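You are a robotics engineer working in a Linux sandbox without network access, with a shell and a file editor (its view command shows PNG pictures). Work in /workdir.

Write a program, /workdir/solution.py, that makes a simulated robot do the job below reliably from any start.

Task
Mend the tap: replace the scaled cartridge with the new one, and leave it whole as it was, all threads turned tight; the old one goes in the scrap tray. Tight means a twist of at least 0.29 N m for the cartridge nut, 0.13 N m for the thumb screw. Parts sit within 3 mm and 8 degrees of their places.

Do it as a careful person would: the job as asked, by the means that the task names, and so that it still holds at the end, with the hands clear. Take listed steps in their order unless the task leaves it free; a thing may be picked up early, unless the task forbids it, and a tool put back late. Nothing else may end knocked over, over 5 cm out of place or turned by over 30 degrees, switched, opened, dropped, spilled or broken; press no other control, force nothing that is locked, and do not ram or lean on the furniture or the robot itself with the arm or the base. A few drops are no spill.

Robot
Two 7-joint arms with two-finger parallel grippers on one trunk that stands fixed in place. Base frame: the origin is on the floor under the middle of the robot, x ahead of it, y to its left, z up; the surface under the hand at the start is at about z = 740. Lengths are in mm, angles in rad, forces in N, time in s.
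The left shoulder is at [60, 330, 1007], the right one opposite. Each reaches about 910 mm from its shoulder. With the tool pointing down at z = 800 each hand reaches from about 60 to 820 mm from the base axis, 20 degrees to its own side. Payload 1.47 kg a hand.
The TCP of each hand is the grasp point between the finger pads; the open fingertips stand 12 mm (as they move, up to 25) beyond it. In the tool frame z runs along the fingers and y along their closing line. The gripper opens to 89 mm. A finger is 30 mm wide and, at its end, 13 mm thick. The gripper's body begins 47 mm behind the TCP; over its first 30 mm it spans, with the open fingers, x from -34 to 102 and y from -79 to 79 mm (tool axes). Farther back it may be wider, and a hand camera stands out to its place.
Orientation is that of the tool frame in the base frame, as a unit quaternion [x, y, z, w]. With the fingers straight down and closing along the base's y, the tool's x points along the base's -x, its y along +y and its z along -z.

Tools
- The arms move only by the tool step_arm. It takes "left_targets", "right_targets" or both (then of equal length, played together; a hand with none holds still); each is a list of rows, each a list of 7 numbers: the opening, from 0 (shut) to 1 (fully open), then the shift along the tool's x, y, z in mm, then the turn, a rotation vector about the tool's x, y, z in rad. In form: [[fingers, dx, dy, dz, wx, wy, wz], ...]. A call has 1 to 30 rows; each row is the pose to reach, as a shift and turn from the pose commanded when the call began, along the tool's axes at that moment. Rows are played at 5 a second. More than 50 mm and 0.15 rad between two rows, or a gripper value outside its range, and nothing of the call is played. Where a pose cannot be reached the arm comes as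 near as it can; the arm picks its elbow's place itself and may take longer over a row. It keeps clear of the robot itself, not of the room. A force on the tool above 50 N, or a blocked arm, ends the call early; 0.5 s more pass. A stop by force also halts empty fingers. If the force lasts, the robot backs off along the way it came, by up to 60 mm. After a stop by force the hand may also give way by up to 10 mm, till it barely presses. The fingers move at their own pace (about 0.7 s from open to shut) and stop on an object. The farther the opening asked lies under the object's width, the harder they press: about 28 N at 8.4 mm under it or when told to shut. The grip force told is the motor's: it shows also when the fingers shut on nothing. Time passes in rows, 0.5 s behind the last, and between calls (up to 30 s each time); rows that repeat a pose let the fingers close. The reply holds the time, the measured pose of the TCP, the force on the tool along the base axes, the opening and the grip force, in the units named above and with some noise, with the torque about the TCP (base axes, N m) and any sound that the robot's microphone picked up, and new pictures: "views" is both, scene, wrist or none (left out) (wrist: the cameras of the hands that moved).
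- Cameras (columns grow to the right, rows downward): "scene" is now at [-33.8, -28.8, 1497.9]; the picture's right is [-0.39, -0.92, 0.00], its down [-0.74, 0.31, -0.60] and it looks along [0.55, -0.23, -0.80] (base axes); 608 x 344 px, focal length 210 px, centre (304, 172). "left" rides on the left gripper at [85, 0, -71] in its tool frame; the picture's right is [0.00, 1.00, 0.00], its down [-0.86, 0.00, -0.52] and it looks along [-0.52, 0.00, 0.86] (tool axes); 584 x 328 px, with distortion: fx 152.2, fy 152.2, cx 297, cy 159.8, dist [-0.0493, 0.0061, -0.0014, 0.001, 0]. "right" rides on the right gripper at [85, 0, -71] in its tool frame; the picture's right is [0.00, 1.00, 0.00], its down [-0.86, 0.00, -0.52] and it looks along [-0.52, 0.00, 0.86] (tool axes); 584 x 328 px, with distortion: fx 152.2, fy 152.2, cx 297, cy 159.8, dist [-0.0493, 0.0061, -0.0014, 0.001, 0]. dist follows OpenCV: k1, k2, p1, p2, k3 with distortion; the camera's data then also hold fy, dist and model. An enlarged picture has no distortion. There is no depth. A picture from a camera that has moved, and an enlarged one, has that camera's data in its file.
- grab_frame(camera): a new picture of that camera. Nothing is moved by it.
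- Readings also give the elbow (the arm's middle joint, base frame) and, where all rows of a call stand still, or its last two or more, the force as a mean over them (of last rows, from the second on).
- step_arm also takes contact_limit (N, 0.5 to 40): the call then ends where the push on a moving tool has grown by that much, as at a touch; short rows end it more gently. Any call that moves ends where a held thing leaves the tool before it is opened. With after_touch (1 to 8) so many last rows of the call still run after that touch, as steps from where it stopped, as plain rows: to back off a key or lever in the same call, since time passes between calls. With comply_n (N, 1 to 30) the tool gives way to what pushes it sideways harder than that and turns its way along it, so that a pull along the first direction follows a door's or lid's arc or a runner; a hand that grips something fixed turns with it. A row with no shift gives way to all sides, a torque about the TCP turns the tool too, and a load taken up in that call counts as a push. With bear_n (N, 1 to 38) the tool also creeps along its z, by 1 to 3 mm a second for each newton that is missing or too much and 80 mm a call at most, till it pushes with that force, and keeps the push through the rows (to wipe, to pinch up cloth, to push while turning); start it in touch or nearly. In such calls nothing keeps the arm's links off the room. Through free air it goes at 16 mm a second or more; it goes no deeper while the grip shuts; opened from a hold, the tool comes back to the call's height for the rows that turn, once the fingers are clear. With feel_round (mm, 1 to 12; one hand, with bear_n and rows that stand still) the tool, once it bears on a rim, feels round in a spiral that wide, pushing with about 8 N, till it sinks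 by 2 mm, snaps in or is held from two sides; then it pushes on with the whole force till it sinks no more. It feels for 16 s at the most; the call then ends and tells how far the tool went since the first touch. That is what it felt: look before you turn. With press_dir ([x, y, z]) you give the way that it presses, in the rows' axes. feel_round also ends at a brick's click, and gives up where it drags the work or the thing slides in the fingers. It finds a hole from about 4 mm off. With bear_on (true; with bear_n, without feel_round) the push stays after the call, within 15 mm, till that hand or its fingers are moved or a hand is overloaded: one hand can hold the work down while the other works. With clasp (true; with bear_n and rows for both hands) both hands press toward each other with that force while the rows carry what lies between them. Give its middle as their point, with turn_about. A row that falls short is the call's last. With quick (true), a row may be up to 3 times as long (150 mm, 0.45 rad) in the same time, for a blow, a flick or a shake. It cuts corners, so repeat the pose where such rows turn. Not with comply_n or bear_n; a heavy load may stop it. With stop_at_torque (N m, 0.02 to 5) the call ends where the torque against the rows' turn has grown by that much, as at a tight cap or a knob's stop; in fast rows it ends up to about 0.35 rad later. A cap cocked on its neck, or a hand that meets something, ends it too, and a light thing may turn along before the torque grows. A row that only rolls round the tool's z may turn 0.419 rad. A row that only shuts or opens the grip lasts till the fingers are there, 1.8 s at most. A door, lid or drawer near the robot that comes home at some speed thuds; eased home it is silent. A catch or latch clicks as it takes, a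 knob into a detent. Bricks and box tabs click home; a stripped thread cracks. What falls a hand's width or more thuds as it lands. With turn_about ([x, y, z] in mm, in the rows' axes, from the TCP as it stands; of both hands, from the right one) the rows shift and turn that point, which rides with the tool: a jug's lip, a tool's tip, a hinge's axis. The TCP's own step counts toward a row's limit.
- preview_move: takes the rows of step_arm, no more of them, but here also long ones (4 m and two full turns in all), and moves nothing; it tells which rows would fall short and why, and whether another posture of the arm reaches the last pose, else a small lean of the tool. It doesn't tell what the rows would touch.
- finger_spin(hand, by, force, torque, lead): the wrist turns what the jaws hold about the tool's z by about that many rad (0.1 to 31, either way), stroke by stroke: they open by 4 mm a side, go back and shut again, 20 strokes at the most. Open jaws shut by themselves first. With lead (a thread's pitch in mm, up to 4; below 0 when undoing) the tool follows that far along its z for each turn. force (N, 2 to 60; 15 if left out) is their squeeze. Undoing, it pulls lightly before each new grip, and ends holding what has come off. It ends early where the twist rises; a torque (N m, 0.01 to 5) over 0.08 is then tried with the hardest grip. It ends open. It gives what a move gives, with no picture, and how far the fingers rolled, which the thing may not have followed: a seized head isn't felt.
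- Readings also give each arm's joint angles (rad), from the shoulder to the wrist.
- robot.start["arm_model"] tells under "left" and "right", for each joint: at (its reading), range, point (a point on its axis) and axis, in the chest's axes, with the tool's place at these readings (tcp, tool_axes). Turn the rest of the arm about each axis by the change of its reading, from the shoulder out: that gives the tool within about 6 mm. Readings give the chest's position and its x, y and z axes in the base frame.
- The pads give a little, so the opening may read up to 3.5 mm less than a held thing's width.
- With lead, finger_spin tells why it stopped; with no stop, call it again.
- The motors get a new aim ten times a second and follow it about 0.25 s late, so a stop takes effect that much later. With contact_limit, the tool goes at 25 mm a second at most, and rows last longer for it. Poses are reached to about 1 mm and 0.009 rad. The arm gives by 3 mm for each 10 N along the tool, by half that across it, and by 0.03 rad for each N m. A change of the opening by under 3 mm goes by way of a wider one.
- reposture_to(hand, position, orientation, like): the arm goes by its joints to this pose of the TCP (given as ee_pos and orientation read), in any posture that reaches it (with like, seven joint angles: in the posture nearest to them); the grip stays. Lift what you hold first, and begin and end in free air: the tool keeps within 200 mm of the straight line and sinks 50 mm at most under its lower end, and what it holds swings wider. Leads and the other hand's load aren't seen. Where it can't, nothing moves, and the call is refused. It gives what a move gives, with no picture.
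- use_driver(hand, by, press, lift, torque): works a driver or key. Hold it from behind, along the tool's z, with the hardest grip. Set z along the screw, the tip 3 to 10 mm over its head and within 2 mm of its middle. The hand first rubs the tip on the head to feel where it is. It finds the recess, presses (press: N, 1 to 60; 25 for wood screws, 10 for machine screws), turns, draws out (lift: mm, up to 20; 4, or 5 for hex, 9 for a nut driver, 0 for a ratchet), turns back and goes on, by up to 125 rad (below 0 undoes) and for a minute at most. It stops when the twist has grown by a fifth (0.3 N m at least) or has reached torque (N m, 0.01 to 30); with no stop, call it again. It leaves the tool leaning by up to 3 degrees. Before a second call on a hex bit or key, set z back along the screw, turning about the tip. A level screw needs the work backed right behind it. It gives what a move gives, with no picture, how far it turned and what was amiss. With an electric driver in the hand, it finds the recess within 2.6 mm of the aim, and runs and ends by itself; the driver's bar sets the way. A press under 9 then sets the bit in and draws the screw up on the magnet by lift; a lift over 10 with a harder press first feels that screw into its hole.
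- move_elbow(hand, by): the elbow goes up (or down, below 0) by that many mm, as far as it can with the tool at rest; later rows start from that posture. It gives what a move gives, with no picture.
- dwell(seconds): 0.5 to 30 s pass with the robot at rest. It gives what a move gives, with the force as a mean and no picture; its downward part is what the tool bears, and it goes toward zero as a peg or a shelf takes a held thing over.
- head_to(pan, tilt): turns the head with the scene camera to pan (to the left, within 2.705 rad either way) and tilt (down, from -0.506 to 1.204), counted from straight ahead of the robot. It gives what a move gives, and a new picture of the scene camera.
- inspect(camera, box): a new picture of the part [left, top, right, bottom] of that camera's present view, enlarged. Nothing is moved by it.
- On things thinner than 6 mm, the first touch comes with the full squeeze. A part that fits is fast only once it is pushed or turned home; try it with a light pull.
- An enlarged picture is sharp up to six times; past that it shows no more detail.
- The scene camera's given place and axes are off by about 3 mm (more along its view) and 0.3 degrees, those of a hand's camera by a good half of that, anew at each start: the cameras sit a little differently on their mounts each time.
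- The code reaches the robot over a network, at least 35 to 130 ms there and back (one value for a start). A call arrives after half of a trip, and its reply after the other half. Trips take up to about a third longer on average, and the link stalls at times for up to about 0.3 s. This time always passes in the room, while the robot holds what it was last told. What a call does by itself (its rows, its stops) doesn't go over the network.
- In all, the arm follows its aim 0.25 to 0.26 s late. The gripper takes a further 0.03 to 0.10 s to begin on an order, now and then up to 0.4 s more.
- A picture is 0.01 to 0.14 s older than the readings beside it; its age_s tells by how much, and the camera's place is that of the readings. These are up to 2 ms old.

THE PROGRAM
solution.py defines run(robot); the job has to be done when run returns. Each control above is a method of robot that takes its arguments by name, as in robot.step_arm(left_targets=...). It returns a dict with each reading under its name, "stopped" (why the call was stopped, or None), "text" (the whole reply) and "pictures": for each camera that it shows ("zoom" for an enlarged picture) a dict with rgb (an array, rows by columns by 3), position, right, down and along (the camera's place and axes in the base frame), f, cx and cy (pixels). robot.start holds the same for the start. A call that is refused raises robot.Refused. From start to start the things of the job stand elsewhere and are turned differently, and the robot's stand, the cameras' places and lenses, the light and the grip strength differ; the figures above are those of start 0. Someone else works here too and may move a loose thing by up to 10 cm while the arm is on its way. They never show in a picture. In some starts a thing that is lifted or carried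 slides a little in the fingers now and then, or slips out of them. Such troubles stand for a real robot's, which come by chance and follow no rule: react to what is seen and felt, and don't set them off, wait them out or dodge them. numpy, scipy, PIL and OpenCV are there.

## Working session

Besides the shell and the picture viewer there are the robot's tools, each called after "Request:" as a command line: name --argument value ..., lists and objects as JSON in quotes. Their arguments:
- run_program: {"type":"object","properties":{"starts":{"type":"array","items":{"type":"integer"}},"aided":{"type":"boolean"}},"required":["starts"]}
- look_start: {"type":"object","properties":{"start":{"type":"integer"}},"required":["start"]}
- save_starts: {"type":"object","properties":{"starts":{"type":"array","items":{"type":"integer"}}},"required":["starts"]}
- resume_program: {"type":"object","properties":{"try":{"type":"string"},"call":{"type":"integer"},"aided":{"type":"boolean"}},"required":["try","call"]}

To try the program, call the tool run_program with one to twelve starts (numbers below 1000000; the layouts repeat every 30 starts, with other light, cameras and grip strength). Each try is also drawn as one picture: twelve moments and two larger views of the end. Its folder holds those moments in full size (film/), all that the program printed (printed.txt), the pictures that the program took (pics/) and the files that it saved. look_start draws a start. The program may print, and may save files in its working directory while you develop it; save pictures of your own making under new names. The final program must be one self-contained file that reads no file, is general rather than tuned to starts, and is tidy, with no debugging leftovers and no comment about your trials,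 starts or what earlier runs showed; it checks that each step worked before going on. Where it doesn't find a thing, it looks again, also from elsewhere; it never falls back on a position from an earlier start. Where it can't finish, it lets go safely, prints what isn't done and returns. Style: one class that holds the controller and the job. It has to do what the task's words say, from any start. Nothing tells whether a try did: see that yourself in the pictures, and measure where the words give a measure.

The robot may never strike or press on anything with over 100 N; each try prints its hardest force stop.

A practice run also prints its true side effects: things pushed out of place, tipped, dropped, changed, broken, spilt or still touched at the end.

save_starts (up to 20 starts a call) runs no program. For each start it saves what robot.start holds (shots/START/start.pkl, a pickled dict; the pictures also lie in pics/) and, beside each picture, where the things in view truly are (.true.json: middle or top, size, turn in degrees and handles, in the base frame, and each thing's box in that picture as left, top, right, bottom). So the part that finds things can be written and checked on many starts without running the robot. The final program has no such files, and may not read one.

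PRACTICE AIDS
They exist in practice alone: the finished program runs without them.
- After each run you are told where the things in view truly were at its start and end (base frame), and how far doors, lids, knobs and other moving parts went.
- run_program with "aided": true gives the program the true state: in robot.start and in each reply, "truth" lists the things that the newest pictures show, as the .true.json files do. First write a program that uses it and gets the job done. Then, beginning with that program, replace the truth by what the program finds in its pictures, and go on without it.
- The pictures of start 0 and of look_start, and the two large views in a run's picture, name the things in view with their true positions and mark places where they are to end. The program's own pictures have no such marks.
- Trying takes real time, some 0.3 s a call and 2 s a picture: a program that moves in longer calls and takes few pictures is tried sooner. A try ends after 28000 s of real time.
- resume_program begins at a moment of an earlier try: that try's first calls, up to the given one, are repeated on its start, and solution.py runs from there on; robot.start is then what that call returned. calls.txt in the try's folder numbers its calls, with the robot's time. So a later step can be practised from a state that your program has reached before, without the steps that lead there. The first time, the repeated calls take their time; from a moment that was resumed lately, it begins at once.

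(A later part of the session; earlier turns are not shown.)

View /tmp/m1.png

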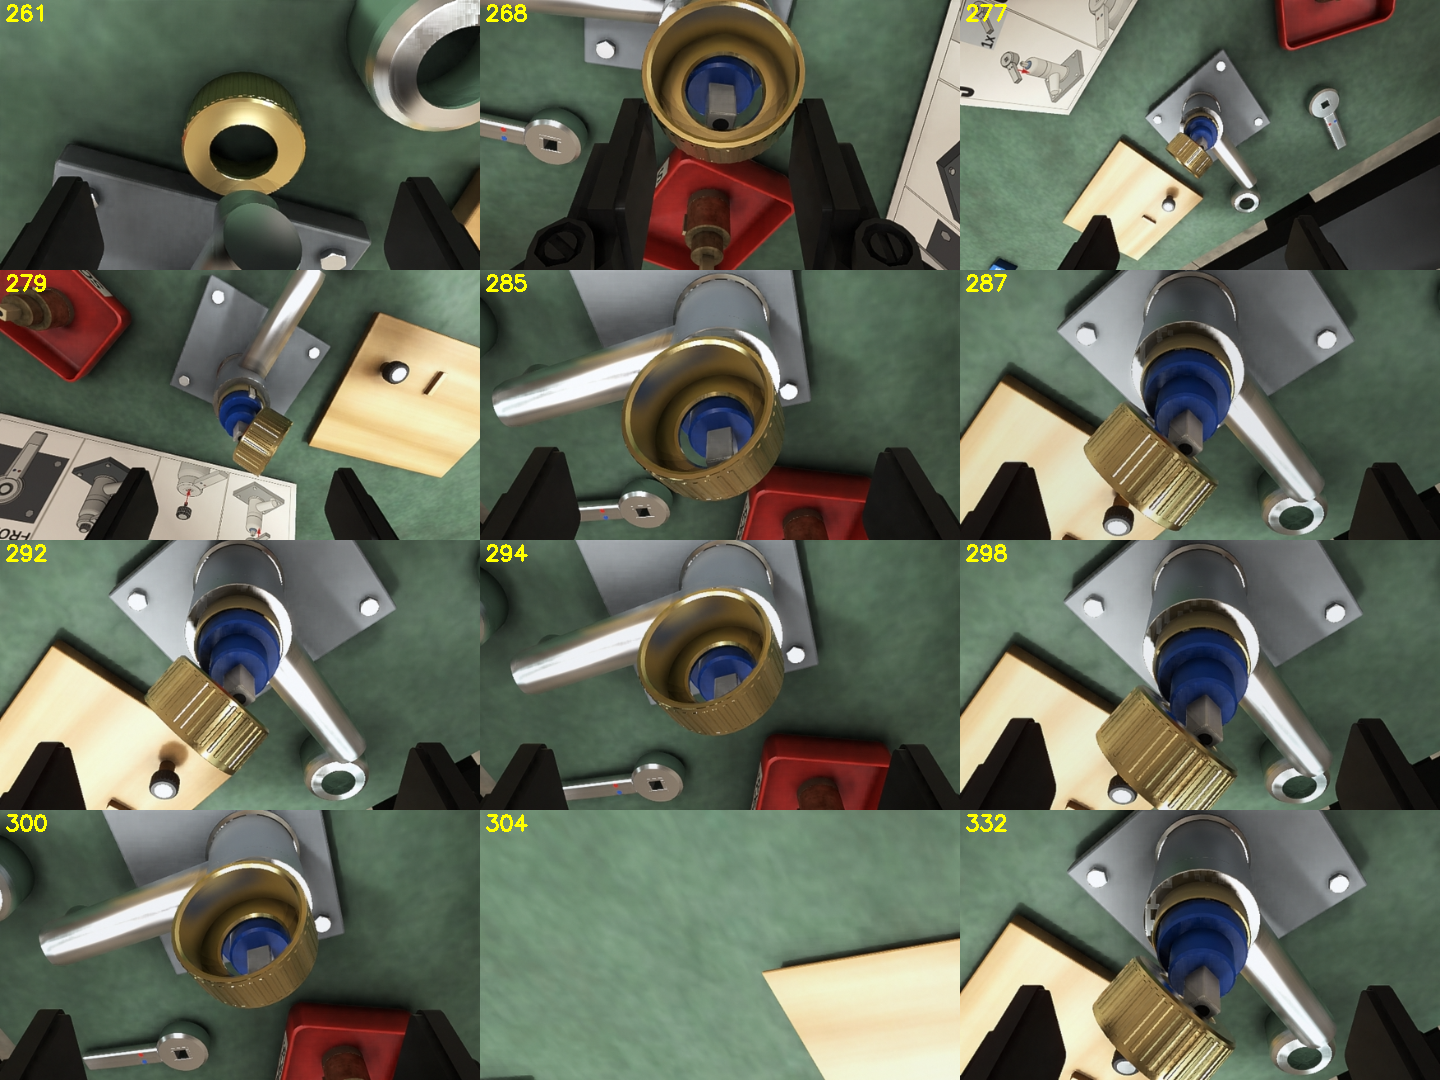

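```bash
cd /workdir; awk '$2>425 && $2<484' runs/048_start2167/calls.txt | tr '\n' ';'; echo; cat dev/lab.py | head -30; sed -n 1,140p src/30_vision.py
```

```text
229 429.4 s step_arm;230 429.4 s inspect;231 431.2 s step_arm;232 448.5 s step_arm;233 449.6 s step_arm;234 450.6 s step_arm;235 451.6 s step_arm;236 453.1 s step_arm;237 456.5 s step_arm;238 456.5 s inspect;239 460.2 s step_arm;240 460.3 s inspect;241 462.9 s step_arm;242 462.9 s inspect;243 464.9 s step_arm;244 464.9 s inspect;245 468.0 s step_arm;246 468.1 s inspect;247 471.7 s step_arm;248 471.7 s inspect;249 477.2 s step_arm;250 477.3 s inspect;251 479.5 s step_arm;252 479.6 s inspect;253 483.1 s step_arm;254 483.1 s inspect;
import json,glob,os,sys
for f in sorted(glob.glob('/workdir/src/[1-3]*.py')): exec(open(f).read())
def load(path,mount=np.zeros(6)):
    path=path[:-4] if path.endswith('.png') else path
    d=json.load(open(path+'.json')); d['rgb']=cv2.imread(path+'.png')[:,:,::-1].copy()
    T=(np.array(d['tcp']),Rotation.from_quat(d['quat']).as_matrix())
    mount=np.array(d['mount']) if 'mount' in d else np.r_[local(T,d['position'])+mount[:3],mount[3:]]
    import re,pickle
    m=re.search(r'start(\d+)',path); f=m and f'/workdir/shots/{m[1]}/start.pkl'
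    bal=np.array(d['balance']) if 'balance' in d else balance_of(pickle.load(open(f,'rb'))['pictures'][d['hand']]) if m and os.path.exists(f) and not os.environ.get('NOBAL') else np.ones(3)
    v=make_view(d,T,d['width'],mount,bal)
    v.truth={t['name']:t for t in d.get('truth') or []}; v.path=path; return v
def draw(v,things,sc=2,crop=None,rot=True):
    im=cv2.resize(v.picture['rgb'][:,:,::-1],None,fx=sc,fy=sc,interpolation=cv2.INTER_CUBIC); allp=[]
    for i,(s,p) in enumerate(things):
        pts,n=contour(v,s,p,things[:i]+things[i+1:]); px=(project(v,place(p,pts))+0.5)*sc-0.5; allp+=list(px)
        for q in px: cv2.circle(im,(int(q[0]*16),int(q[1]*16)),10,(255,0,255),-1,cv2.LINE_AA,4)
    if crop and allp:
        c=np.mean(allp,0).astype(int); x0=int(np.clip(c[0]-crop[0]//2,0,max(0,im.shape[1]-crop[0]))); y0=int(np.clip(c[1]-crop[1]//2,0,max(0,im.shape[0]-crop[1]))); im=im[y0:y0+crop[1],x0:x0+crop[0]]
    return im[::-1,::-1].copy() if rot else im
def sheet(ims,cols,out='/workdir/pics/a.png',labels=None):
    H=max(i.shape[0] for i in ims);W=max(i.shape[1] for i in ims); rows=-(-len(ims)//cols); M=np.zeros((H*rows,W*cols,3),np.uint8)
    for k,i in enumerate(ims):
        i=i.copy()
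        if labels: cv2.putText(i,str(labels[k]),(3,14),0,0.45,(0,255,255),1)
        M[k//cols*H:k//cols*H+i.shape[0],k%cols*W:k%cols*W+i.shape[1]]=i
    cv2.imwrite(out,M)
np.set_printoptions(precision=2,suppress=True,linewidth=170)
# ---------------------------------------------------------------- seeing

MAT_COLOUR = np.array([0.8, 1.0, 0.83])


def lens_of(picture):
    return SimpleNamespace(focal=float(picture["f"]), centre=np.array([picture["cx"], picture["cy"]], float),
                           dist=picture.get("dist"), size=np.array(picture["rgb"].shape[1::-1]))


def camera_axes(picture):
    return np.array([picture["right"], picture["down"], picture["along"]], float).T


def hsv_of(rgb):
    return cv2.split(cv2.cvtColor(cv2.GaussianBlur(rgb.astype(np.float32) / 255, (0, 0), 1.0), cv2.COLOR_RGB2HSV))


def balance_of(picture):
    """The gains of red, green and blue that take a camera's colour cast off the green mat."""
    hue, saturation, value = hsv_of(picture["rgb"])
    mat = picture["rgb"][(hue > 75) & (hue < 195) & (saturation > 0.12) & (saturation < 0.65) & (value > 0.15)]
    return MAT_COLOUR / np.median(mat / mat[:, 1:2], axis=0) if len(mat) > 3000 else np.ones(3)


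def make_view(picture, tool, opening, mount, balance):
    view = lens_of(picture)
    view.picture, view.tool, view.opening, view.balance, view.maps = picture, tool, opening, balance, {}
    view.tone = cv2.GaussianBlur(np.sqrt(picture["rgb"].astype(np.float32) / 255 + 0.01), (0, 0), 0.8)
    remount(view, mount)
    return view


def remount(view, mount):
    """Set the view's camera by its mount: its place on the tool, and the turn by which its given axes are off."""
    view.camera = place(view.tool, mount[:3]), turn(view.tool[1] @ mount[3:]) @ camera_axes(view.picture)


def project(view, points):
    inner = local(view.camera, points)
    flat = inner[..., :2] / np.maximum(inner[..., 2:], 1.0)
    if view.dist is not None:
        k1, k2, p1, p2 = view.dist[:4]
        x, y = np.clip(flat[..., 0], -3, 3), np.clip(flat[..., 1], -3, 3)
        square = x * x + y * y
        radial = 1 + k1 * square + k2 * square ** 2
        flat = np.stack([x * radial + 2 * p1 * x * y + p2 * (square + 2 * x * x),
                         y * radial + 2 * p2 * x * y + p1 * (square + 2 * y * y)], -1)
    return flat * view.focal + view.centre


def pixel_size(view, point):
    return float(max(local(view.camera, point)[2], 20.0) / view.focal)


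def inside(view, pixels, margin=2):
    return np.all((pixels >= margin) & (pixels < view.size - 1 - margin), axis=-1)


def lookup(image, pixels):
    grid = pixels.reshape(len(pixels), -1, 2).astype(np.float32)
    found = cv2.remap(image, grid, None, cv2.INTER_LINEAR, borderMode=cv2.BORDER_REPLICATE)
    return found.reshape(pixels.shape[:-1] + image.shape[2:])


def hidden(points, eye, drums, blocks, shrink=0.35):
    """Which points a solid hides from the eye."""
    result, points = np.zeros(len(points), bool), np.ascontiguousarray(points.T)
    rays = eye[:, None] - points
    rays[np.abs(rays) < 1e-9] = 1e-9
    a, b, c = ((one[:2] * other[:2]).sum(0) for one, other in ((rays, rays), (rays, points), (points, points)))
    for radius, low, high in drums:
        root = b * b - a * (c - (radius - shrink) ** 2)
        span = np.sqrt(np.maximum(root, 0))
        one, other = (low + shrink - points[2]) / rays[2], (high - shrink - points[2]) / rays[2]
        first = np.maximum((-b - span) / a, np.minimum(one, other))
        last = np.minimum((-b + span) / a, np.maximum(one, other))
        result |= (root > 0) & (np.maximum(first, 0) < np.minimum(last, 1))
    if len(blocks):
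        low, high = np.transpose(blocks, (1, 2, 0))[..., None]
        one, other = (low + shrink - points[:, None]) / rays[:, None], (high - shrink - points[:, None]) / rays[:, None]
        first, last = np.minimum(one, other).max(0), np.maximum(one, other).min(0)
        result |= np.any(np.maximum(first, 0) < np.minimum(last, 1), axis=0)
    return result


def unhidden(points, eye, things):
    """Which points none of the things, (shape, pose) pairs, hides from the eye."""
    seen, rays = np.ones(len(points), bool), points - eye
    for solid, pose in things:
        toward = place(pose, solid.middle) - eye
        shares = np.clip(rays @ toward / np.sum(rays * rays, axis=1), 0, 1)
        near = seen & (np.linalg.norm(rays * shares[:, None] - toward, axis=1) < solid.size)
        if near.any():
            seen[near] = ~hidden(local(pose, points[near]), local(pose, eye), solid.drums, solid.blocks)
    return seen


def in_sight(view, points, things=()):
    """Which points are in the picture and behind neither the gripper nor any of the things."""
    eye, gripper = view.camera[0], finger_blocks(view.opening) + [((-34, -45, -200), (45, 45, -47))]
    framed = inside(view, project(view, points)) & (local(view.camera, points)[:, 2] > 10)
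    behind_gripper = hidden(local(view.tool, points), local(view.tool, eye), (), gripper, -0.8)
    return framed & ~behind_gripper & unhidden(points, eye, things)


def contour(view, solid, pose, others=()):
    """The edge points of a thing that the view shows, in the thing's axes, with their normals in the picture."""
    points, tangents = [solid.points], [solid.tangents]
    eye = local(pose, view.camera[0])
    for radius, low, high in solid.drums:
        if high - low >= 5 and np.hypot(*eye[:2]) > radius:
            heights = np.arange(low + solid.spacing / 2, high, solid.spacing)
            for side in (-1, 1):
                foot = level(bearing(eye) + side * np.arccos(radius / np.hypot(*eye[:2]))) * radius
                points.append(foot + heights[:, None] * UP)
                tangents.append(np.tile(UP, (len(heights), 1)))
    points, tangents = np.concatenate(points), np.concatenate(tangents)
    along = project(view, place(pose, points + tangents * 0.5)) - project(view, place(pose, points))
    length = np.linalg.norm(along, axis=1)
    seen = in_sight(view, place(pose, points), [(solid, pose), *others])
    seen &= length > 0.12 / pixel_size(view, pose[0])
    return points[seen], along[seen][:, ::-1] * [-1, 1] / length[seen, None]


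def nearest_edges(view, pixels, normals, reach):
    """Search along each normal; gives the offset of the likeliest edge in pixels and its strength (0 to 1)."""
    steps = np.arange(-np.ceil(reach) - 1.5, np.ceil(reach) + 1.6, 0.5)
    line = pixels[:, None] + normals[:, None] * steps[:, None]
    aside = normals[:, None, ::-1] * [1.2, -1.2]
    profile = (lookup(view.tone, line) + lookup(view.tone, line + aside) + lookup(view.tone, line - aside)) / 3
    slope = np.linalg.norm(profile[:, 2:] - profile[:, :-2], axis=2)
    before, middle, after, steps = slope[:, :-2], slope[:, 1:-1], slope[:, 2:], steps[2:-2]
    strength = np.where((middle >= before) & (middle > after), middle ** 2 / (middle ** 2 + 0.025 ** 2), 0)
    best = np.argmax(strength * np.exp(-0.5 * (steps / (0.6 * reach)) ** 2), axis=1)
    chosen = np.arange(len(best)), best
    curve = np.minimum(before[chosen] - 2 * middle[chosen] + after[chosen], -1e-6)
    return steps[best] + np.clip(0.25 * (before[chosen] - after[chosen]) / curve, -0.25, 0.25), strength[chosen]
```

```bash
cd /workdir && cmp solution.py sol_final_b.py && echo same && wc -l solution.py src/*.py && grep -n "def " src/40_job.py | head -120
```

```text
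same
  1936 solution.py
   132 src/10_head.py
   185 src/20_shapes.py
   375 src/30_vision.py
  1244 src/40_job.py
  3872 total
3:def part(label, seat, width, tips, waist, entry, loose=0.0, pitch=0.0, tight=0.0, angles=None, ends=()):
42:def angle_in(grasp):
47:def tool_at_rest(name, grasp, point, yaw, slant):
55:def overhang(name, grasp, slant):
68:    def __init__(self, robot):
92:    def call(self, control, **arguments):
97:    def reading(self, name):
100:    def tool(self):
103:    def stance(self):
109:    def middle_yaw(self, point):
112:    def stance_for(self, pose):
115:    def stretch(self, pose):
120:    def reaches(self, pose):
126:    def within_reach(self, pose, lowest):
131:    def rows(self, stances):
136:    def follow(self, wanted, broke_off):
151:    def play(self, stances, **guards):
169:    def lose_part(self):
175:    def move(self, pose, stride=40, hold=0, **guards):
179:    def shift(self, up=0.0, roll=0.0, stride=40, hold=0, **guards):
183:    def grip(self, opening):
187:    def gap(self, points, ignore=()):
196:    def missing(self):
199:    def forearm(self, tool):
206:    def clearance(self, tool, opening=None, ignore=(), empty=False):
217:    def crossing_height(self):
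224:    def way_to(self, pose):
227:        def over(stance, height):
230:        def clear_height(one, other, least, sags):
250:    def stopover(self, pose):
253:        def clear(one, other):
256:        def cost(stop):
274:    def travel(self, pose, opening=None):
288:    def unwind(self):
302:    def use(self, hand):
308:    def stand_by(self):
315:    def things(self, *but):
318:    def held_thing(self):
321:    def picture(self, centre, half):
330:    def look(self, point, radius):
334:    def overview(self, station):
342:    def find_tap(self):
360:    def put_tap(self, pose):
366:    def watch_tap(self):
377:    def seat(self, name):
380:    def calibrate(self, hand, looks, tap_doubt, mount_doubt):
395:        def unpack(x):
400:        def misfit(x):
429:    def note_station(self, hand, ahead, aside, height, yaw):
433:    def survey(self):
459:    def find_leaflet(self):
467:    def floors_near(self, name, point):
481:    def rests_near(self, name, view, point, reach):
493:    def candidates(self, name, view, earlier=None):
509:    def search(self, name):
519:    def hand_for(self, name, point):
524:    def look_at(self, name, pose, yaw=None, shun=()):
541:    def examine(self, name, guess):
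574:    def could_rest(self, name, pose):
589:    def cells(self, points):
592:    def over_table(self, points):
595:    def on_tap(self, point):
598:    def guesses(self, name):
611:    def locate(self, name):
624:    def in_hand(self):
644:    def slant_for(self, name, grasp):
654:    def grips_on_axis(self, name, pose):
665:    def grips_across(self, name, pose, tilt, directions, end=None):
668:        def tool(direction, x, depth):
672:        def merit(entry):
680:    def ways_to_grip(self, name, pose):
702:    def grip_for(self, name, pose):
715:    def free_runs(self, name, pose):
718:        def outside_tray(points):
721:        def room(shift):
733:    def nudge(self, name, pose):
736:        def path(run, depth, roll, tilt):
744:        def merit(choice):
769:    def make_room(self, name, pose):
780:    def pick_up(self, name, pose):
804:    def hold(self, name, grasp):
815:    def way_out(self, tool):
817:        def clear(shifts):
827:    def clear_over(self, tool, least):
832:    def lift(self):
836:    def let_go(self):
845:    def draw_back(self, distance):
849:    def hand_pose(self, point, yaw, slant=0.0):
852:    def yaw_at(self, point, slant, hover, margin, ignore=(), regrip=False):
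867:    def could_regrip(self, pose):
874:    def free_spots(self, name):
890:    def is_bare(self, points):
896:    def set_down(self, point, yaw, slant=0.0):
909:    def park(self):
919:    def put_on_mat(self, slant):
932:    def find_tray(self):
939:    def put_in_tray(self, slant):
940:        def aim():
959:    def lower_into(self, tool, entry, force):
965:    def fit_socket(self, view, guess):
969:    def find_socket(self):
980:    def socket_in_place(self):
990:    def put_in_socket(self):
1010:    def take(self, name, pose):
1019:    def take_thread(self, name, height, way):
1039:    def unscrew(self, name, height):
1058:    def pull_tight(self, name, height):
1069:    def screw_home(self, name):
1085:    def prepare(self):
1093:    def is_parked(self, name, pose):
1104:    def set_aside(self, name):
1114:    def scrap_old(self):
1118:    def fetch(self, name):
1129:    def insert(self, name):
1134:        def home():
1151:    def sits(self, name):
1170:    def put_on(self, name):
1183:    def fasten_lever(self):
1193:    def lay_aside(self):
1198:    def touch_down(self):
```

```bash
cd /workdir && sed -n 1,460p src/40_job.py
```

```text
# ---------------------------------------------------------------- the job

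def part(label, seat, width, tips, waist, entry, loose=0.0, pitch=0.0, tight=0.0, angles=None, ends=()):
    """What the hands need to know of a part.

    seat: its height over the table when home; tips, waist: how far over its underside the fingertips
    end when it stands, and where they take it when it lies; entry, loose: how far over its seat it
    meets a narrow fit, and is let go; angles: where the camera may be, counted from its key or arm;
    ends: other points at which it can be drawn out of a tight place.
    """
    return SimpleNamespace(label=label, seat=seat, width=width, tips=tips, waist=waist, entry=entry,
                           loose=loose, pitch=pitch, tight=tight, angles=angles, ends=ends)


KEYED = (0, 0.3, -0.25, 0.6, PI, PI + 0.35, PI - 0.35, PI + 0.7, PI - 0.7)
ALONG_ARM = [(x, 0, 12) for x in (42, 54, 66, 78)]
ALONG_STEM = [(0, 0, z) for z in (44, 56, 66)]
ALL_ROUND = tuple(sorted(np.arange(-11, 13) * PI / 12, key=abs))
PARTS = {
    "screw": part("thumb screw", 129.0, 22.0, 15.0, 18.5, 13.0, loose=3.2, pitch=0.8, tight=0.13),
    "lever": part("lever", 125.0, 39.0, 2.5, 8.5, 16.0, angles=(0, 0.3, -0.25, PI, PI + 0.3, PI - 0.3),
                  ends=ALONG_ARM),
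    "dome": part("cover dome", 88.0, 50.0, 8.0, 21.0, 26.0, loose=10.0, angles=ALL_ROUND),
    "nut": part("cartridge nut", 92.0, 45.0, 3.5, 14.0, 16.0, loose=4.6, pitch=1.5, tight=0.29),
    "old": part("old cartridge", 75.0, 34.0, 28.0, 26.0, 26.0, ends=ALONG_STEM),
    "new": part("new cartridge", 75.0, 34.0, 23.0, 26.0, 26.0, loose=3.0, angles=KEYED, ends=ALONG_STEM),
}
COLOURS = {"new": "blue", "tray": "red", "board": "wood"}
SIDES = {"left": 1, "right": -1}
WRIST = np.array([0.0, 0.0, -247.0])
FOREARM = grid_on((-40, -55, -65), (300, 55, -20), 22)
ROUGH_TABLE_HEIGHT = 740.0
CELL = 3.0
ROLL_LIMIT = 2.8
SHORTEST_STRETCH, LONGEST_STRETCH = 138.0, 647.0
CONVINCING, SURE = 0.33, 0.39
STEEPEST = 1.12
ASIDE = [side * angle for angle in (0.9, 1.15, 0.65, 1.4, 1.65, 1.88) for side in (1, -1)]
PAD_POINTS = [(x, depth) for x in (0, 3, -3, 5.5, -5.5, 8, 11) for depth in (13, 10, 7, 5, 3.5)]


def angle_in(grasp):
    """The angle between a held part's axis and the back of the hand."""
    return lean((grasp[0], -grasp[1]))


def tool_at_rest(name, grasp, point, yaw, slant):
    """The pose of the tool that rests a part on a point, with its axis leaning by slant."""
    axes = turn_z(yaw) @ FINGERS_DOWN
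    tilt = tilt_to(axes @ grasp[1][:, 2])
    axes = turn(-tilt * (1 - slant / max(np.linalg.norm(tilt), 1e-9))) @ axes
    return chain(resting(name, point, axes @ grasp[1]), inverse(grasp))


def overhang(name, grasp, slant):
    """How far over a surface a part has to be let go for the hand to stay clear of that surface."""
    tool = tool_at_rest(name, grasp, np.zeros(3), 0.0, slant)
    return max(0.0, 1.5 - place(tool, hand_shape(round(PARTS[name].width)).points)[:, 2].min())


class TapMender:
    """Takes the tap apart from the top, swaps the cartridge and builds it up again.

    The left hand does the work and the right one takes the old cartridge to the tray. Each part is measured
    before it is gripped, in the fingers and after it is let go; a step that fails is begun again from what is seen.
    """

    def __init__(self, robot):
        self.robot, self.state = robot, dict(robot.start)
        self.aims, self.openings, self.lenses, self.mounts, self.shoulders = {}, {}, {}, {}, {}
        for hand in SIDES:
            self.hand = hand
            picture = robot.start["pictures"][hand]
            self.aims[hand], self.openings[hand] = self.stance(), FULL_OPENING
            lens = self.lenses[hand] = lens_of(picture)
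            lens.camera = chain(inverse(self.tool()), (picture["position"], camera_axes(picture)))
            lens.balance = balance_of(picture)
            self.mounts[hand] = np.r_[lens.camera[0], 0, 0, 0]
            self.shoulders[hand] = np.add(self.state["chest position"], np.dot(
                robot.start["arm_model"][hand]["point"][0], self.state["chest axes"]))
        self.trust = dict.fromkeys(SIDES, 1)
        self.table = ROUGH_TABLE_HEIGHT
        self.poses, self.last_seen, self.fallen, self.doubted = {}, {}, set(), set()
        self.stations, self.references = [], []
        self.grid = self.mat = self.on_table = None
        self.held = self.grasp = self.girth = None
        self.misses, self.berth, self.dice = 0, 1.0, np.random.default_rng(0)
        self.troubles = RuntimeError, ValueError, IndexError, robot.Refused

    # ------------------------------------------------------------ the arms

    def call(self, control, **arguments):
        reply = getattr(self.robot, control)(**arguments)
        self.state.update(reply)
        return reply

    def reading(self, name):
        return self.state[f"{self.hand}_{name}"]

    def tool(self):
        return np.array(self.reading("ee_pos"), float), Rotation.from_quat(self.reading("orientation")).as_matrix()

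    def stance(self):
        """The measured stance; the last joint tells in which turn its yaw lies."""
        tool = self.tool()
        roll = SIDES[self.hand] * (PI + self.reading("joint angles")[6])
        return stance_of(tool, bearing(tool[0] - self.reading("elbow")) + roll)

    def middle_yaw(self, point):
        return bearing(point - self.shoulders[self.hand]) + SIDES[self.hand] * PI

    def stance_for(self, pose):
        return stance_of(pose, self.middle_yaw(pose[0]))

    def stretch(self, pose):
        """How far the wrist is from the shoulder."""
        wrist = local(pose, self.shoulders[self.hand]) - WRIST
        return float(np.hypot(np.hypot(*wrist[:2]) - 76, wrist[2]))

    def reaches(self, pose):
        roll = self.stance_for(pose)[5] - self.middle_yaw(pose[0])
        body = [np.zeros(3), *(shoulder for hand, shoulder in self.shoulders.items() if hand != self.hand)]
        return (SHORTEST_STRETCH < self.stretch(pose) < LONGEST_STRETCH and abs(roll) < ROLL_LIMIT - 0.04
                and all(apart(place(pose, WRIST), point) > 190 for point in body))

    def within_reach(self, pose, lowest):
        while self.stretch(pose) > LONGEST_STRETCH and pose[0][2] > lowest + 2:
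            pose = raised(pose, -2)
        return pose

    def rows(self, stances):
        start = pose_of(self.aims[self.hand])
        return [[float(value) for value in (min(self.openings[self.hand] / FULL_OPENING, 1), *local(start, stance[:3]),
                                            *turn_of(start[1].T @ pose_of(stance)[1]))] for stance in stances]

    def follow(self, wanted, broke_off):
        """Keep track of the commanded stance, from which all rows count. The readings scatter about it."""
        aim, actual = wanted.copy(), self.stance()
        moved = np.linalg.norm(wanted[:3] - self.aims[self.hand][:3]) > 3
        actual[:3] -= np.multiply(self.reading("ft_force"), [0.15, 0.15, 0.3])
        if broke_off or np.linalg.norm(actual[:3] - aim[:3]) > 4:
            along = slice(0, 3) if apart(actual, aim) > 1.8 else slice(2, 3)
            aim[along], self.trust[self.hand] = actual[along], 1
        elif moved and np.linalg.norm(self.reading("ft_force")) < 2.5:
            self.trust[self.hand] = min(self.trust[self.hand] + 1, 4)
            aim += (self.stance() - aim) / self.trust[self.hand]
        if np.abs(actual[3:] - aim[3:]).max() > 0.03:
            aim[3:] = actual[3:]
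        self.aims[self.hand] = aim

    def play(self, stances, **guards):
        """Go through the stances. Tells whether a guard ended the move; any other stop is a failure."""
        for first in range(0, len(stances), 30):
            batch = stances[first:first + 30]
            targets = {f"{self.hand}_targets": self.rows(batch)}
            stopped = self.call("step_arm", views="none", **targets, **guards)["stopped"]
            self.follow(batch[-1], stopped or "bear_n" in guards)
            if self.held and (self.reading("width") < self.girth - 4 or "left the tool" in (stopped or "")):
                self.lose_part()
            if stopped and not guards:
                raise RuntimeError(f"the {self.hand} arm was stopped: {stopped}")
            if stopped:
                return True
            exact = (self.held or "contact_limit" in guards) and "bear_n" not in guards
            if exact and np.linalg.norm(self.tool()[0] - batch[-1][:3]) > 14:
                raise RuntimeError(f"the {self.hand} arm does not reach")
        return False

    def lose_part(self):
        name, self.held = self.held, None
        self.last_seen[name] = place(self.tool(), self.grasp[0])
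        self.fallen.add(name)
        raise RuntimeError(f"the {PARTS[name].label} slipped out of the fingers")

    def move(self, pose, stride=40, hold=0, **guards):
        stances = between(self.aims[self.hand], stance_of(pose, self.aims[self.hand][5]), stride)
        return self.play(stances + stances[-1:] * hold, **guards)

    def shift(self, up=0.0, roll=0.0, stride=40, hold=0, **guards):
        stances = between(self.aims[self.hand], self.aims[self.hand] + [0, 0, up, 0, 0, roll], stride)
        return self.play(stances + stances[-1:] * hold, **guards)

    def grip(self, opening):
        self.openings[self.hand] = min(opening, FULL_OPENING)
        self.shift()

    def gap(self, points, ignore=()):
        """How far points are from the known things. A part that is missing may stand high on the tap."""
        least = 60.0
        perched = [(SHAPES[name], raised(self.seat(name), 22)) for name in self.missing() if name not in ignore]
        for solid, pose in self.things(*ignore) + perched:
            near = points[np.linalg.norm(points - place(pose, solid.middle), axis=1) < solid.size + least]
            least = distance_to(solid, local(pose, near)).min(initial=least)
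        return least

    def missing(self):
        return [name for name in PARTS if name in self.last_seen and name not in self.poses and name != self.held]

    def forearm(self, tool):
        """Points on the forearm's underside, at the lowest that it may lie; none while the wrist is high."""
        wrist = place(tool, WRIST)
        toward = self.shoulders[self.hand] - wrist
        axes = turn_z(bearing(toward)) @ turn_y(-np.arcsin(toward[2] / np.linalg.norm(toward)))
        return place((wrist, axes), FOREARM if wrist[2] < self.table + 235 else FOREARM[:0])

    def clearance(self, tool, opening=None, ignore=(), empty=False):
        """How far the hand, and what it holds, is from the things and the table, where a missing part may stand.
        Thin things could pass between the hand's points, so their edges are tried against its blocks as well."""
        hand = hand_shape(round(self.reading("width") if opening is None else opening))
        load = [place(self.grasp, SHAPES[self.held].points[::2])] if self.held and not empty else []
        points = np.concatenate([place(tool, np.concatenate([hand.points, *load])), self.forearm(tool)])
        thin = [distance_to(hand, local(tool, place(pose, SHAPES[name].points[::3]))).min()
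                for name, pose in self.poses.items()
                if name in ("lever", "tray") and name not in ignore and np.linalg.norm(pose[0] - tool[0]) < 220]
        return min(self.gap(points, ignore), points[:, 2].min() - self.table - 75 * bool(self.missing()), *thin)

    def crossing_height(self):
        """The least height at which the tool crosses the table; a held part has room to slide and swing."""
        if not self.held:
            return self.table + 115
        ahead, _, down = place(self.grasp, SHAPES[self.held].points).T
        return self.table + max(25.0, down.max()) + 0.4 * np.abs(ahead).max() + 19

    def way_to(self, pose):
        """Stances that lead up, across and down to a pose, clear of what is in the way; if it can be had,
        with room for a held part to sag."""
        def over(stance, height):
            return np.r_[self.within_reach((at(stance, height), pose_of(stance)[1]), stance[2])[0], stance[3:]]

        def clear_height(one, other, least, sags):
            return next((height for sag in sags for height in np.arange(least, least + 200, 7)
                         if all(self.clearance(raised(pose_of(stance), -sag), width) > 7
                                for stance in between(over(one, height), over(other, height), 15))), least + 200)

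        width = self.reading("width") if self.held else self.openings[self.hand]
        start, goal = self.aims[self.hand].copy(), self.stance_for(pose)
        low, high = sorted((start, goal), key=lambda stance: stance[2])
        spare, rolled = 0.14 * apart(low, high) / 40 + 0.3, low.copy()
        rolled[5] = np.clip(np.clip(low[5], high[5] - spare, high[5] + spare),
                            *(self.middle_yaw(low[:3]) + np.array([-ROLL_LIMIT, ROLL_LIMIT])))
        far = apart(low, high) > 50
        least = max(high[2], self.crossing_height() * far)
        rolling = clear_height(low, rolled, low[2] if self.held else least, [0])
        crossing = clear_height(rolled, high, max(rolling, least), [12, 0] if self.held and far else [0])
        corners = [low, over(low, rolling), over(rolled, rolling), over(rolled, crossing), over(high, crossing), high]
        corners = corners if low is start else corners[::-1]
        return [stance for one, other in zip(corners, corners[1:]) if np.abs(one - other).max() > 0.01
                for stance in between(one, other, 30 if self.held else 45)] + [goal]

    def stopover(self, pose):
        """A held part is carried low, and changes its height close beside the tap. Its way leads over bare mat
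        as far as it can, as on an edge a part would tip and roll. Gives the pose beside the tap, or None."""
        def clear(one, other):
            return all(self.clearance(pose_of(stance)) > 10 for stance in between(one, other, 20))

        def cost(stop):
            corners = high, np.r_[at(stop, high[2]), stop[3:]], stop, np.r_[at(low, stop[2]), stop[3:]]
            track = np.array([at(stance, self.table + 20) for one, other in zip(corners, corners[1:])
                              for stance in between(one, other, 30)])
            gaps = np.min([distance_to(solid, local(its, track)) for solid, its in self.things()], axis=0)
            return (apart(low, stop) + 3 * apart(stop, high) + 1.5 * abs(stop[0] - high[0]) + 6 * stop[2]
                    + 45 * np.sum(gaps < PARTS[self.held].width / 2 + 3))

        low, high = sorted((self.aims[self.hand], self.stance_for(pose)), key=lambda stance: stance[2])
        least = max(low[2], self.crossing_height())
        if high[2] < least + 45 or apart(low, high) < 130:
            return None
        stops = [np.r_[at(high[:3] + level(angle) * far, least + more), high[3:]]
                 for more in (0, 22, 45) for far in (75, 100, 120) for angle in np.arange(12) * PI / 6]
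        return next((pose_of(stop) for stop in sorted(stops, key=cost)
                     if self.reaches(pose_of(stop)) and clear(stop, np.r_[at(stop, high[2]), stop[3:]])
                     and clear(stop, np.r_[at(low, stop[2]), low[3:]])), None)

    def travel(self, pose, opening=None):
        if opening is not None:
            self.openings[self.hand] = min(opening, FULL_OPENING)
        twist = abs(self.reading("joint angles")[2])
        if twist > 2.4 and apart(self.tool()[0], pose[0]) > 50 if self.held else twist > 1.0:
            self.unwind()
        stop = self.stopover(pose) if self.held else None
        if stop:
            self.play(self.way_to(stop))
        self.play(self.way_to(pose))
        if not self.held and self.reaches(pose) and apart(self.tool()[0], pose[0]) > 30:
            self.unwind()
            self.play(self.way_to(pose))

    def unwind(self):
        """Bring the arm back to its middle posture, high over the table, where the upper arm stands upright."""
        shoulder = self.shoulders[self.hand]
        direction = bearing(self.aims[self.hand][:3] - shoulder)
        point = at(shoulder + level(direction) * 430, self.table + 310)
        axes = turn_z(self.middle_yaw(point)) @ FINGERS_DOWN
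        self.play(self.way_to((point, axes)))
        self.call("move_elbow", hand=self.hand, by=300)
        with suppress(self.robot.Refused):
            self.call("reposture_to", hand=self.hand, position=point.tolist(),
                      orientation=Rotation.from_matrix(axes).as_quat().tolist(),
                      like=[-SIDES[self.hand] * direction, 0, 0, 1.85, 0, 1.3, 0])
        self.follow(self.stance(), True)

    def use(self, hand):
        """Work with this hand from now on; the other one draws back to its own side."""
        if hand != self.hand:
            self.stand_by()
            self.hand = hand

    def stand_by(self):
        side = SIDES[self.hand]
        self.travel((at(self.shoulders[self.hand] + [240, side * 220, 0], self.table + 360),
                     turn_z(side * 1.3) @ FINGERS_DOWN), FULL_OPENING)

    # ------------------------------------------------------------ looking

    def things(self, *but):
        return [(SHAPES[name], pose) for name, pose in self.poses.items() if name not in but]

    def held_thing(self):
        return [(SHAPES[self.held], chain(self.tool(), self.grasp))] if self.held else []

    def picture(self, centre, half):
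        """An enlarged view about a pixel of the hand's camera, half as many pixels to each side."""
        lens = self.lenses[self.hand]
        half = np.minimum(half * lens.size / lens.size[1], lens.size / 2)
        centre = np.clip(centre, half, lens.size - half)
        reply = self.robot.inspect(camera=self.hand, box=[int(x) for x in (*(centre - half), *(centre + half))])
        return make_view(reply["pictures"]["zoom"], self.tool(), self.reading("width"), self.mounts[self.hand],
                         lens.balance)

    def look(self, point, radius):
        lens, point = self.lenses[self.hand], local(self.tool(), point)
        return self.picture(project(lens, point), max(radius / pixel_size(lens, point), 24))

    def overview(self, station):
        hand, position, yaw = station
        self.use(hand)
        self.travel(self.within_reach((position, turn_z(yaw) @ FINGERS_DOWN), self.table + 200),
                    None if self.held else FULL_OPENING)
        lens = self.lenses[hand]
        return self.picture(lens.centre - [0, 0.17 * lens.focal], 0.55 * lens.focal)

    def find_tap(self):
        """Find the tap roughly, by its plate, from above the table. A weak fit needs a second view that agrees."""
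        fits = []
        for y in (60, -50, 240, 150):
            station = ("left", np.array([360.0, y, self.table + 410]), 0.0 if y < 200 else 0.4)
            view = self.overview(station)
            poses = [(np.array([520.0, y - 60, self.table]), turn_z(PI + angle)) for angle in np.arange(-3, 4) * 0.15]
            shifts = level_grid(np.arange(-230, 231, 7), np.arange(-330, 331, 7)).reshape(-1, 3)
            pose, score = spot_standing(view, SHAPES["body"], poses, shifts, count=8)
            confirmed = any(apart(pose[0], other[0]) < 12 and min(score, its) > CONVINCING for other, its in fits)
            if score > 0.5 or confirmed:
                self.poses["body"] = pose
                self.poses.update({name: self.seat(name) for name in PARTS if name != "new"})
                self.stations, self.references = [station], [view]
                return
            fits.append((pose, score))
        raise RuntimeError("the tap was not found")

    def put_tap(self, pose):
        """Give the tap a new pose; the parts on it go along."""
        change = chain(pose, inverse(self.poses["body"]))
        self.poses.update({name: chain(change, its) for name, its in self.poses.items() if self.on_tap(its[0])})
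        self.poses["body"], self.table = pose, pose[0][2]

    def watch_tap(self):
        """Look whether the tap still stands where it was measured, and measure it anew if it doesn't."""
        tap = self.poses["body"]
        self.use("left")
        view = self.overview(("left", tap[0] + UP * 270, self.middle_yaw(tap[0])))
        pose, score = spot_standing(view, SHAPES["body"], [spun(tap, angle) for angle in np.arange(-3, 4) * 0.15],
                                    level_shifts(126, 6), count=4)
        if score > CONVINCING and np.abs(place(pose, BOLTS) - place(tap, BOLTS)).max() > 1.8:
            self.put_tap(pose)
            self.calibrate("left", [(-2.0, 0), (0, 0), (2.0, 0)], (3, 3, 0.01, 0.03), 0.01)

    def seat(self, name):
        return raised(self.poses["body"], PARTS[name].seat)

    def calibrate(self, hand, looks, tap_doubt, mount_doubt):
        """Look at the tap from several sides and solve for its pose and for the camera's mount together.

        looks: (yaw from the wrist's middle, tilt toward the shoulder); tap_doubt: how far off the tap's
        x, y, z and yaw may be; mount_doubt: how far off the camera's place may be.
        """
        self.use(hand)
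        tap, given, views = self.poses["body"], self.mounts[hand], []
        top = place(self.seat("screw"), UP * 25)
        for roll, tilt in looks:
            up = np.cos(tilt) * UP + np.sin(tilt) * level(bearing(self.shoulders[hand] - top))
            axes = turn(tilt_to(up)) @ turn_z(self.middle_yaw(top) + roll) @ FINGERS_DOWN
            self.travel((top + 42 * up, axes), FULL_OPENING)
            views.append(self.look(top - UP * 60, 105))

        def unpack(x):
            for view in views:
                remount(view, given + x[:6])
            return tap[0] + x[6:9], turn_z(x[9]) @ tap[1]

        def misfit(x):
            pose = unpack(x)
            return np.concatenate([(project(view, place(pose, points)) - pixels).ravel() * weight
                                   for view, points, pixels, weight in marks] + [x / spread])

        spread, x = np.r_[np.repeat([mount_doubt, mount_doubt / 500], 3), tap_doubt], np.zeros(10)
        features = [("body", BOLTS, 1.0)]
        if "screw" in self.poses and self.on_tap(self.poses["screw"][0]):
            features.append(("screw", UP[None] * 24, 2.5))
        for reach in (18, 3, 1):
            self.put_tap(unpack(x))
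            marks = []
            for view in views:
                for name, points, weight in features:
                    pose, score = spot([view], SHAPES[name], [self.poses[name]], level_shifts(reach, 1),
                                       (3, 3, 0, 0, 0, 0.03 * (name == "body")), self.things(name, "old"))
                    points = points[in_sight(view, place(pose, points), self.things(name))]
                    if score > CONVINCING and len(points):
                        marks.append((view, local(self.poses["body"], place(self.poses[name], points)),
                                      project(view, place(pose, points)), weight))
            if len(marks) <= len(views) * len(features) / 2:
                raise RuntimeError("the tap could not be measured")
            x = least_squares(misfit, x, x_scale=spread, loss="soft_l1").x
        self.put_tap(unpack(x))
        self.mounts[hand] = given + x[:6]
        for station, view in zip(self.stations, self.references):
            if station[0] == hand:
                remount(view, self.mounts[hand])

    def note_station(self, hand, ahead, aside, height, yaw):
        self.stations.append((hand, self.poses["body"][0] + [ahead, aside, height], yaw))
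        self.references.append(self.overview(self.stations[-1]))

    def survey(self):
        """Find the tap and what stands about it, and keep pictures of the table to compare with later."""
        self.poses.clear()
        for hand in ("left", "right"):
            self.hand = hand
            self.stand_by()
            self.call("move_elbow", hand=hand, by=300)
        self.hand = "left"
        self.find_tap()
        self.find_leaflet()
        self.calibrate("left", [(-2.4, 0), (-1.3, 0.35), (0, 0), (1.3, 0.35), (2.0, 0)], (10, 10, 10, 0.1), 2)
        self.note_station("left", -20, 20, 300, PI)
        self.note_station("left", -130, 300, 380, 0.75)
        self.calibrate("right", [(2.2, 0), (0.6, 0), (-1.0, 0)], (0.1, 0.1, 0.1, 0.001), 2)
        self.note_station("right", -130, -230, 380, -0.6)
        tap = self.poses["body"][0]
        self.grid = level_grid(tap[0] + np.arange(-330, 261, CELL), tap[1] + np.arange(-540, 721, CELL), self.table)
        greens = [seen_from_above(view, colour_map(view, "green"), self.grid) for view in self.references]
        self.mat = np.max(greens, axis=0) > 0.5
        corners = cv2.findNonZero(cv2.erode(self.mat.astype(np.uint8), np.ones((7, 7))))
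        self.on_table = cv2.fillConvexPoly(np.zeros(self.mat.shape, np.float32), cv2.convexHull(corners), 1.0)
        for name in ("tray", "board"):
            guesses = [fit for view in self.references for fit in self.candidates(name, view)]
            if guesses:
                self.poses[name] = best_of(guesses)[0]

    def find_leaflet(self):
        poses = [chain(self.poses["body"], (np.array([-140.0, -30, 0]), turn_z(angle) @ turn_y(-LEAFLET_LEAN)))
```

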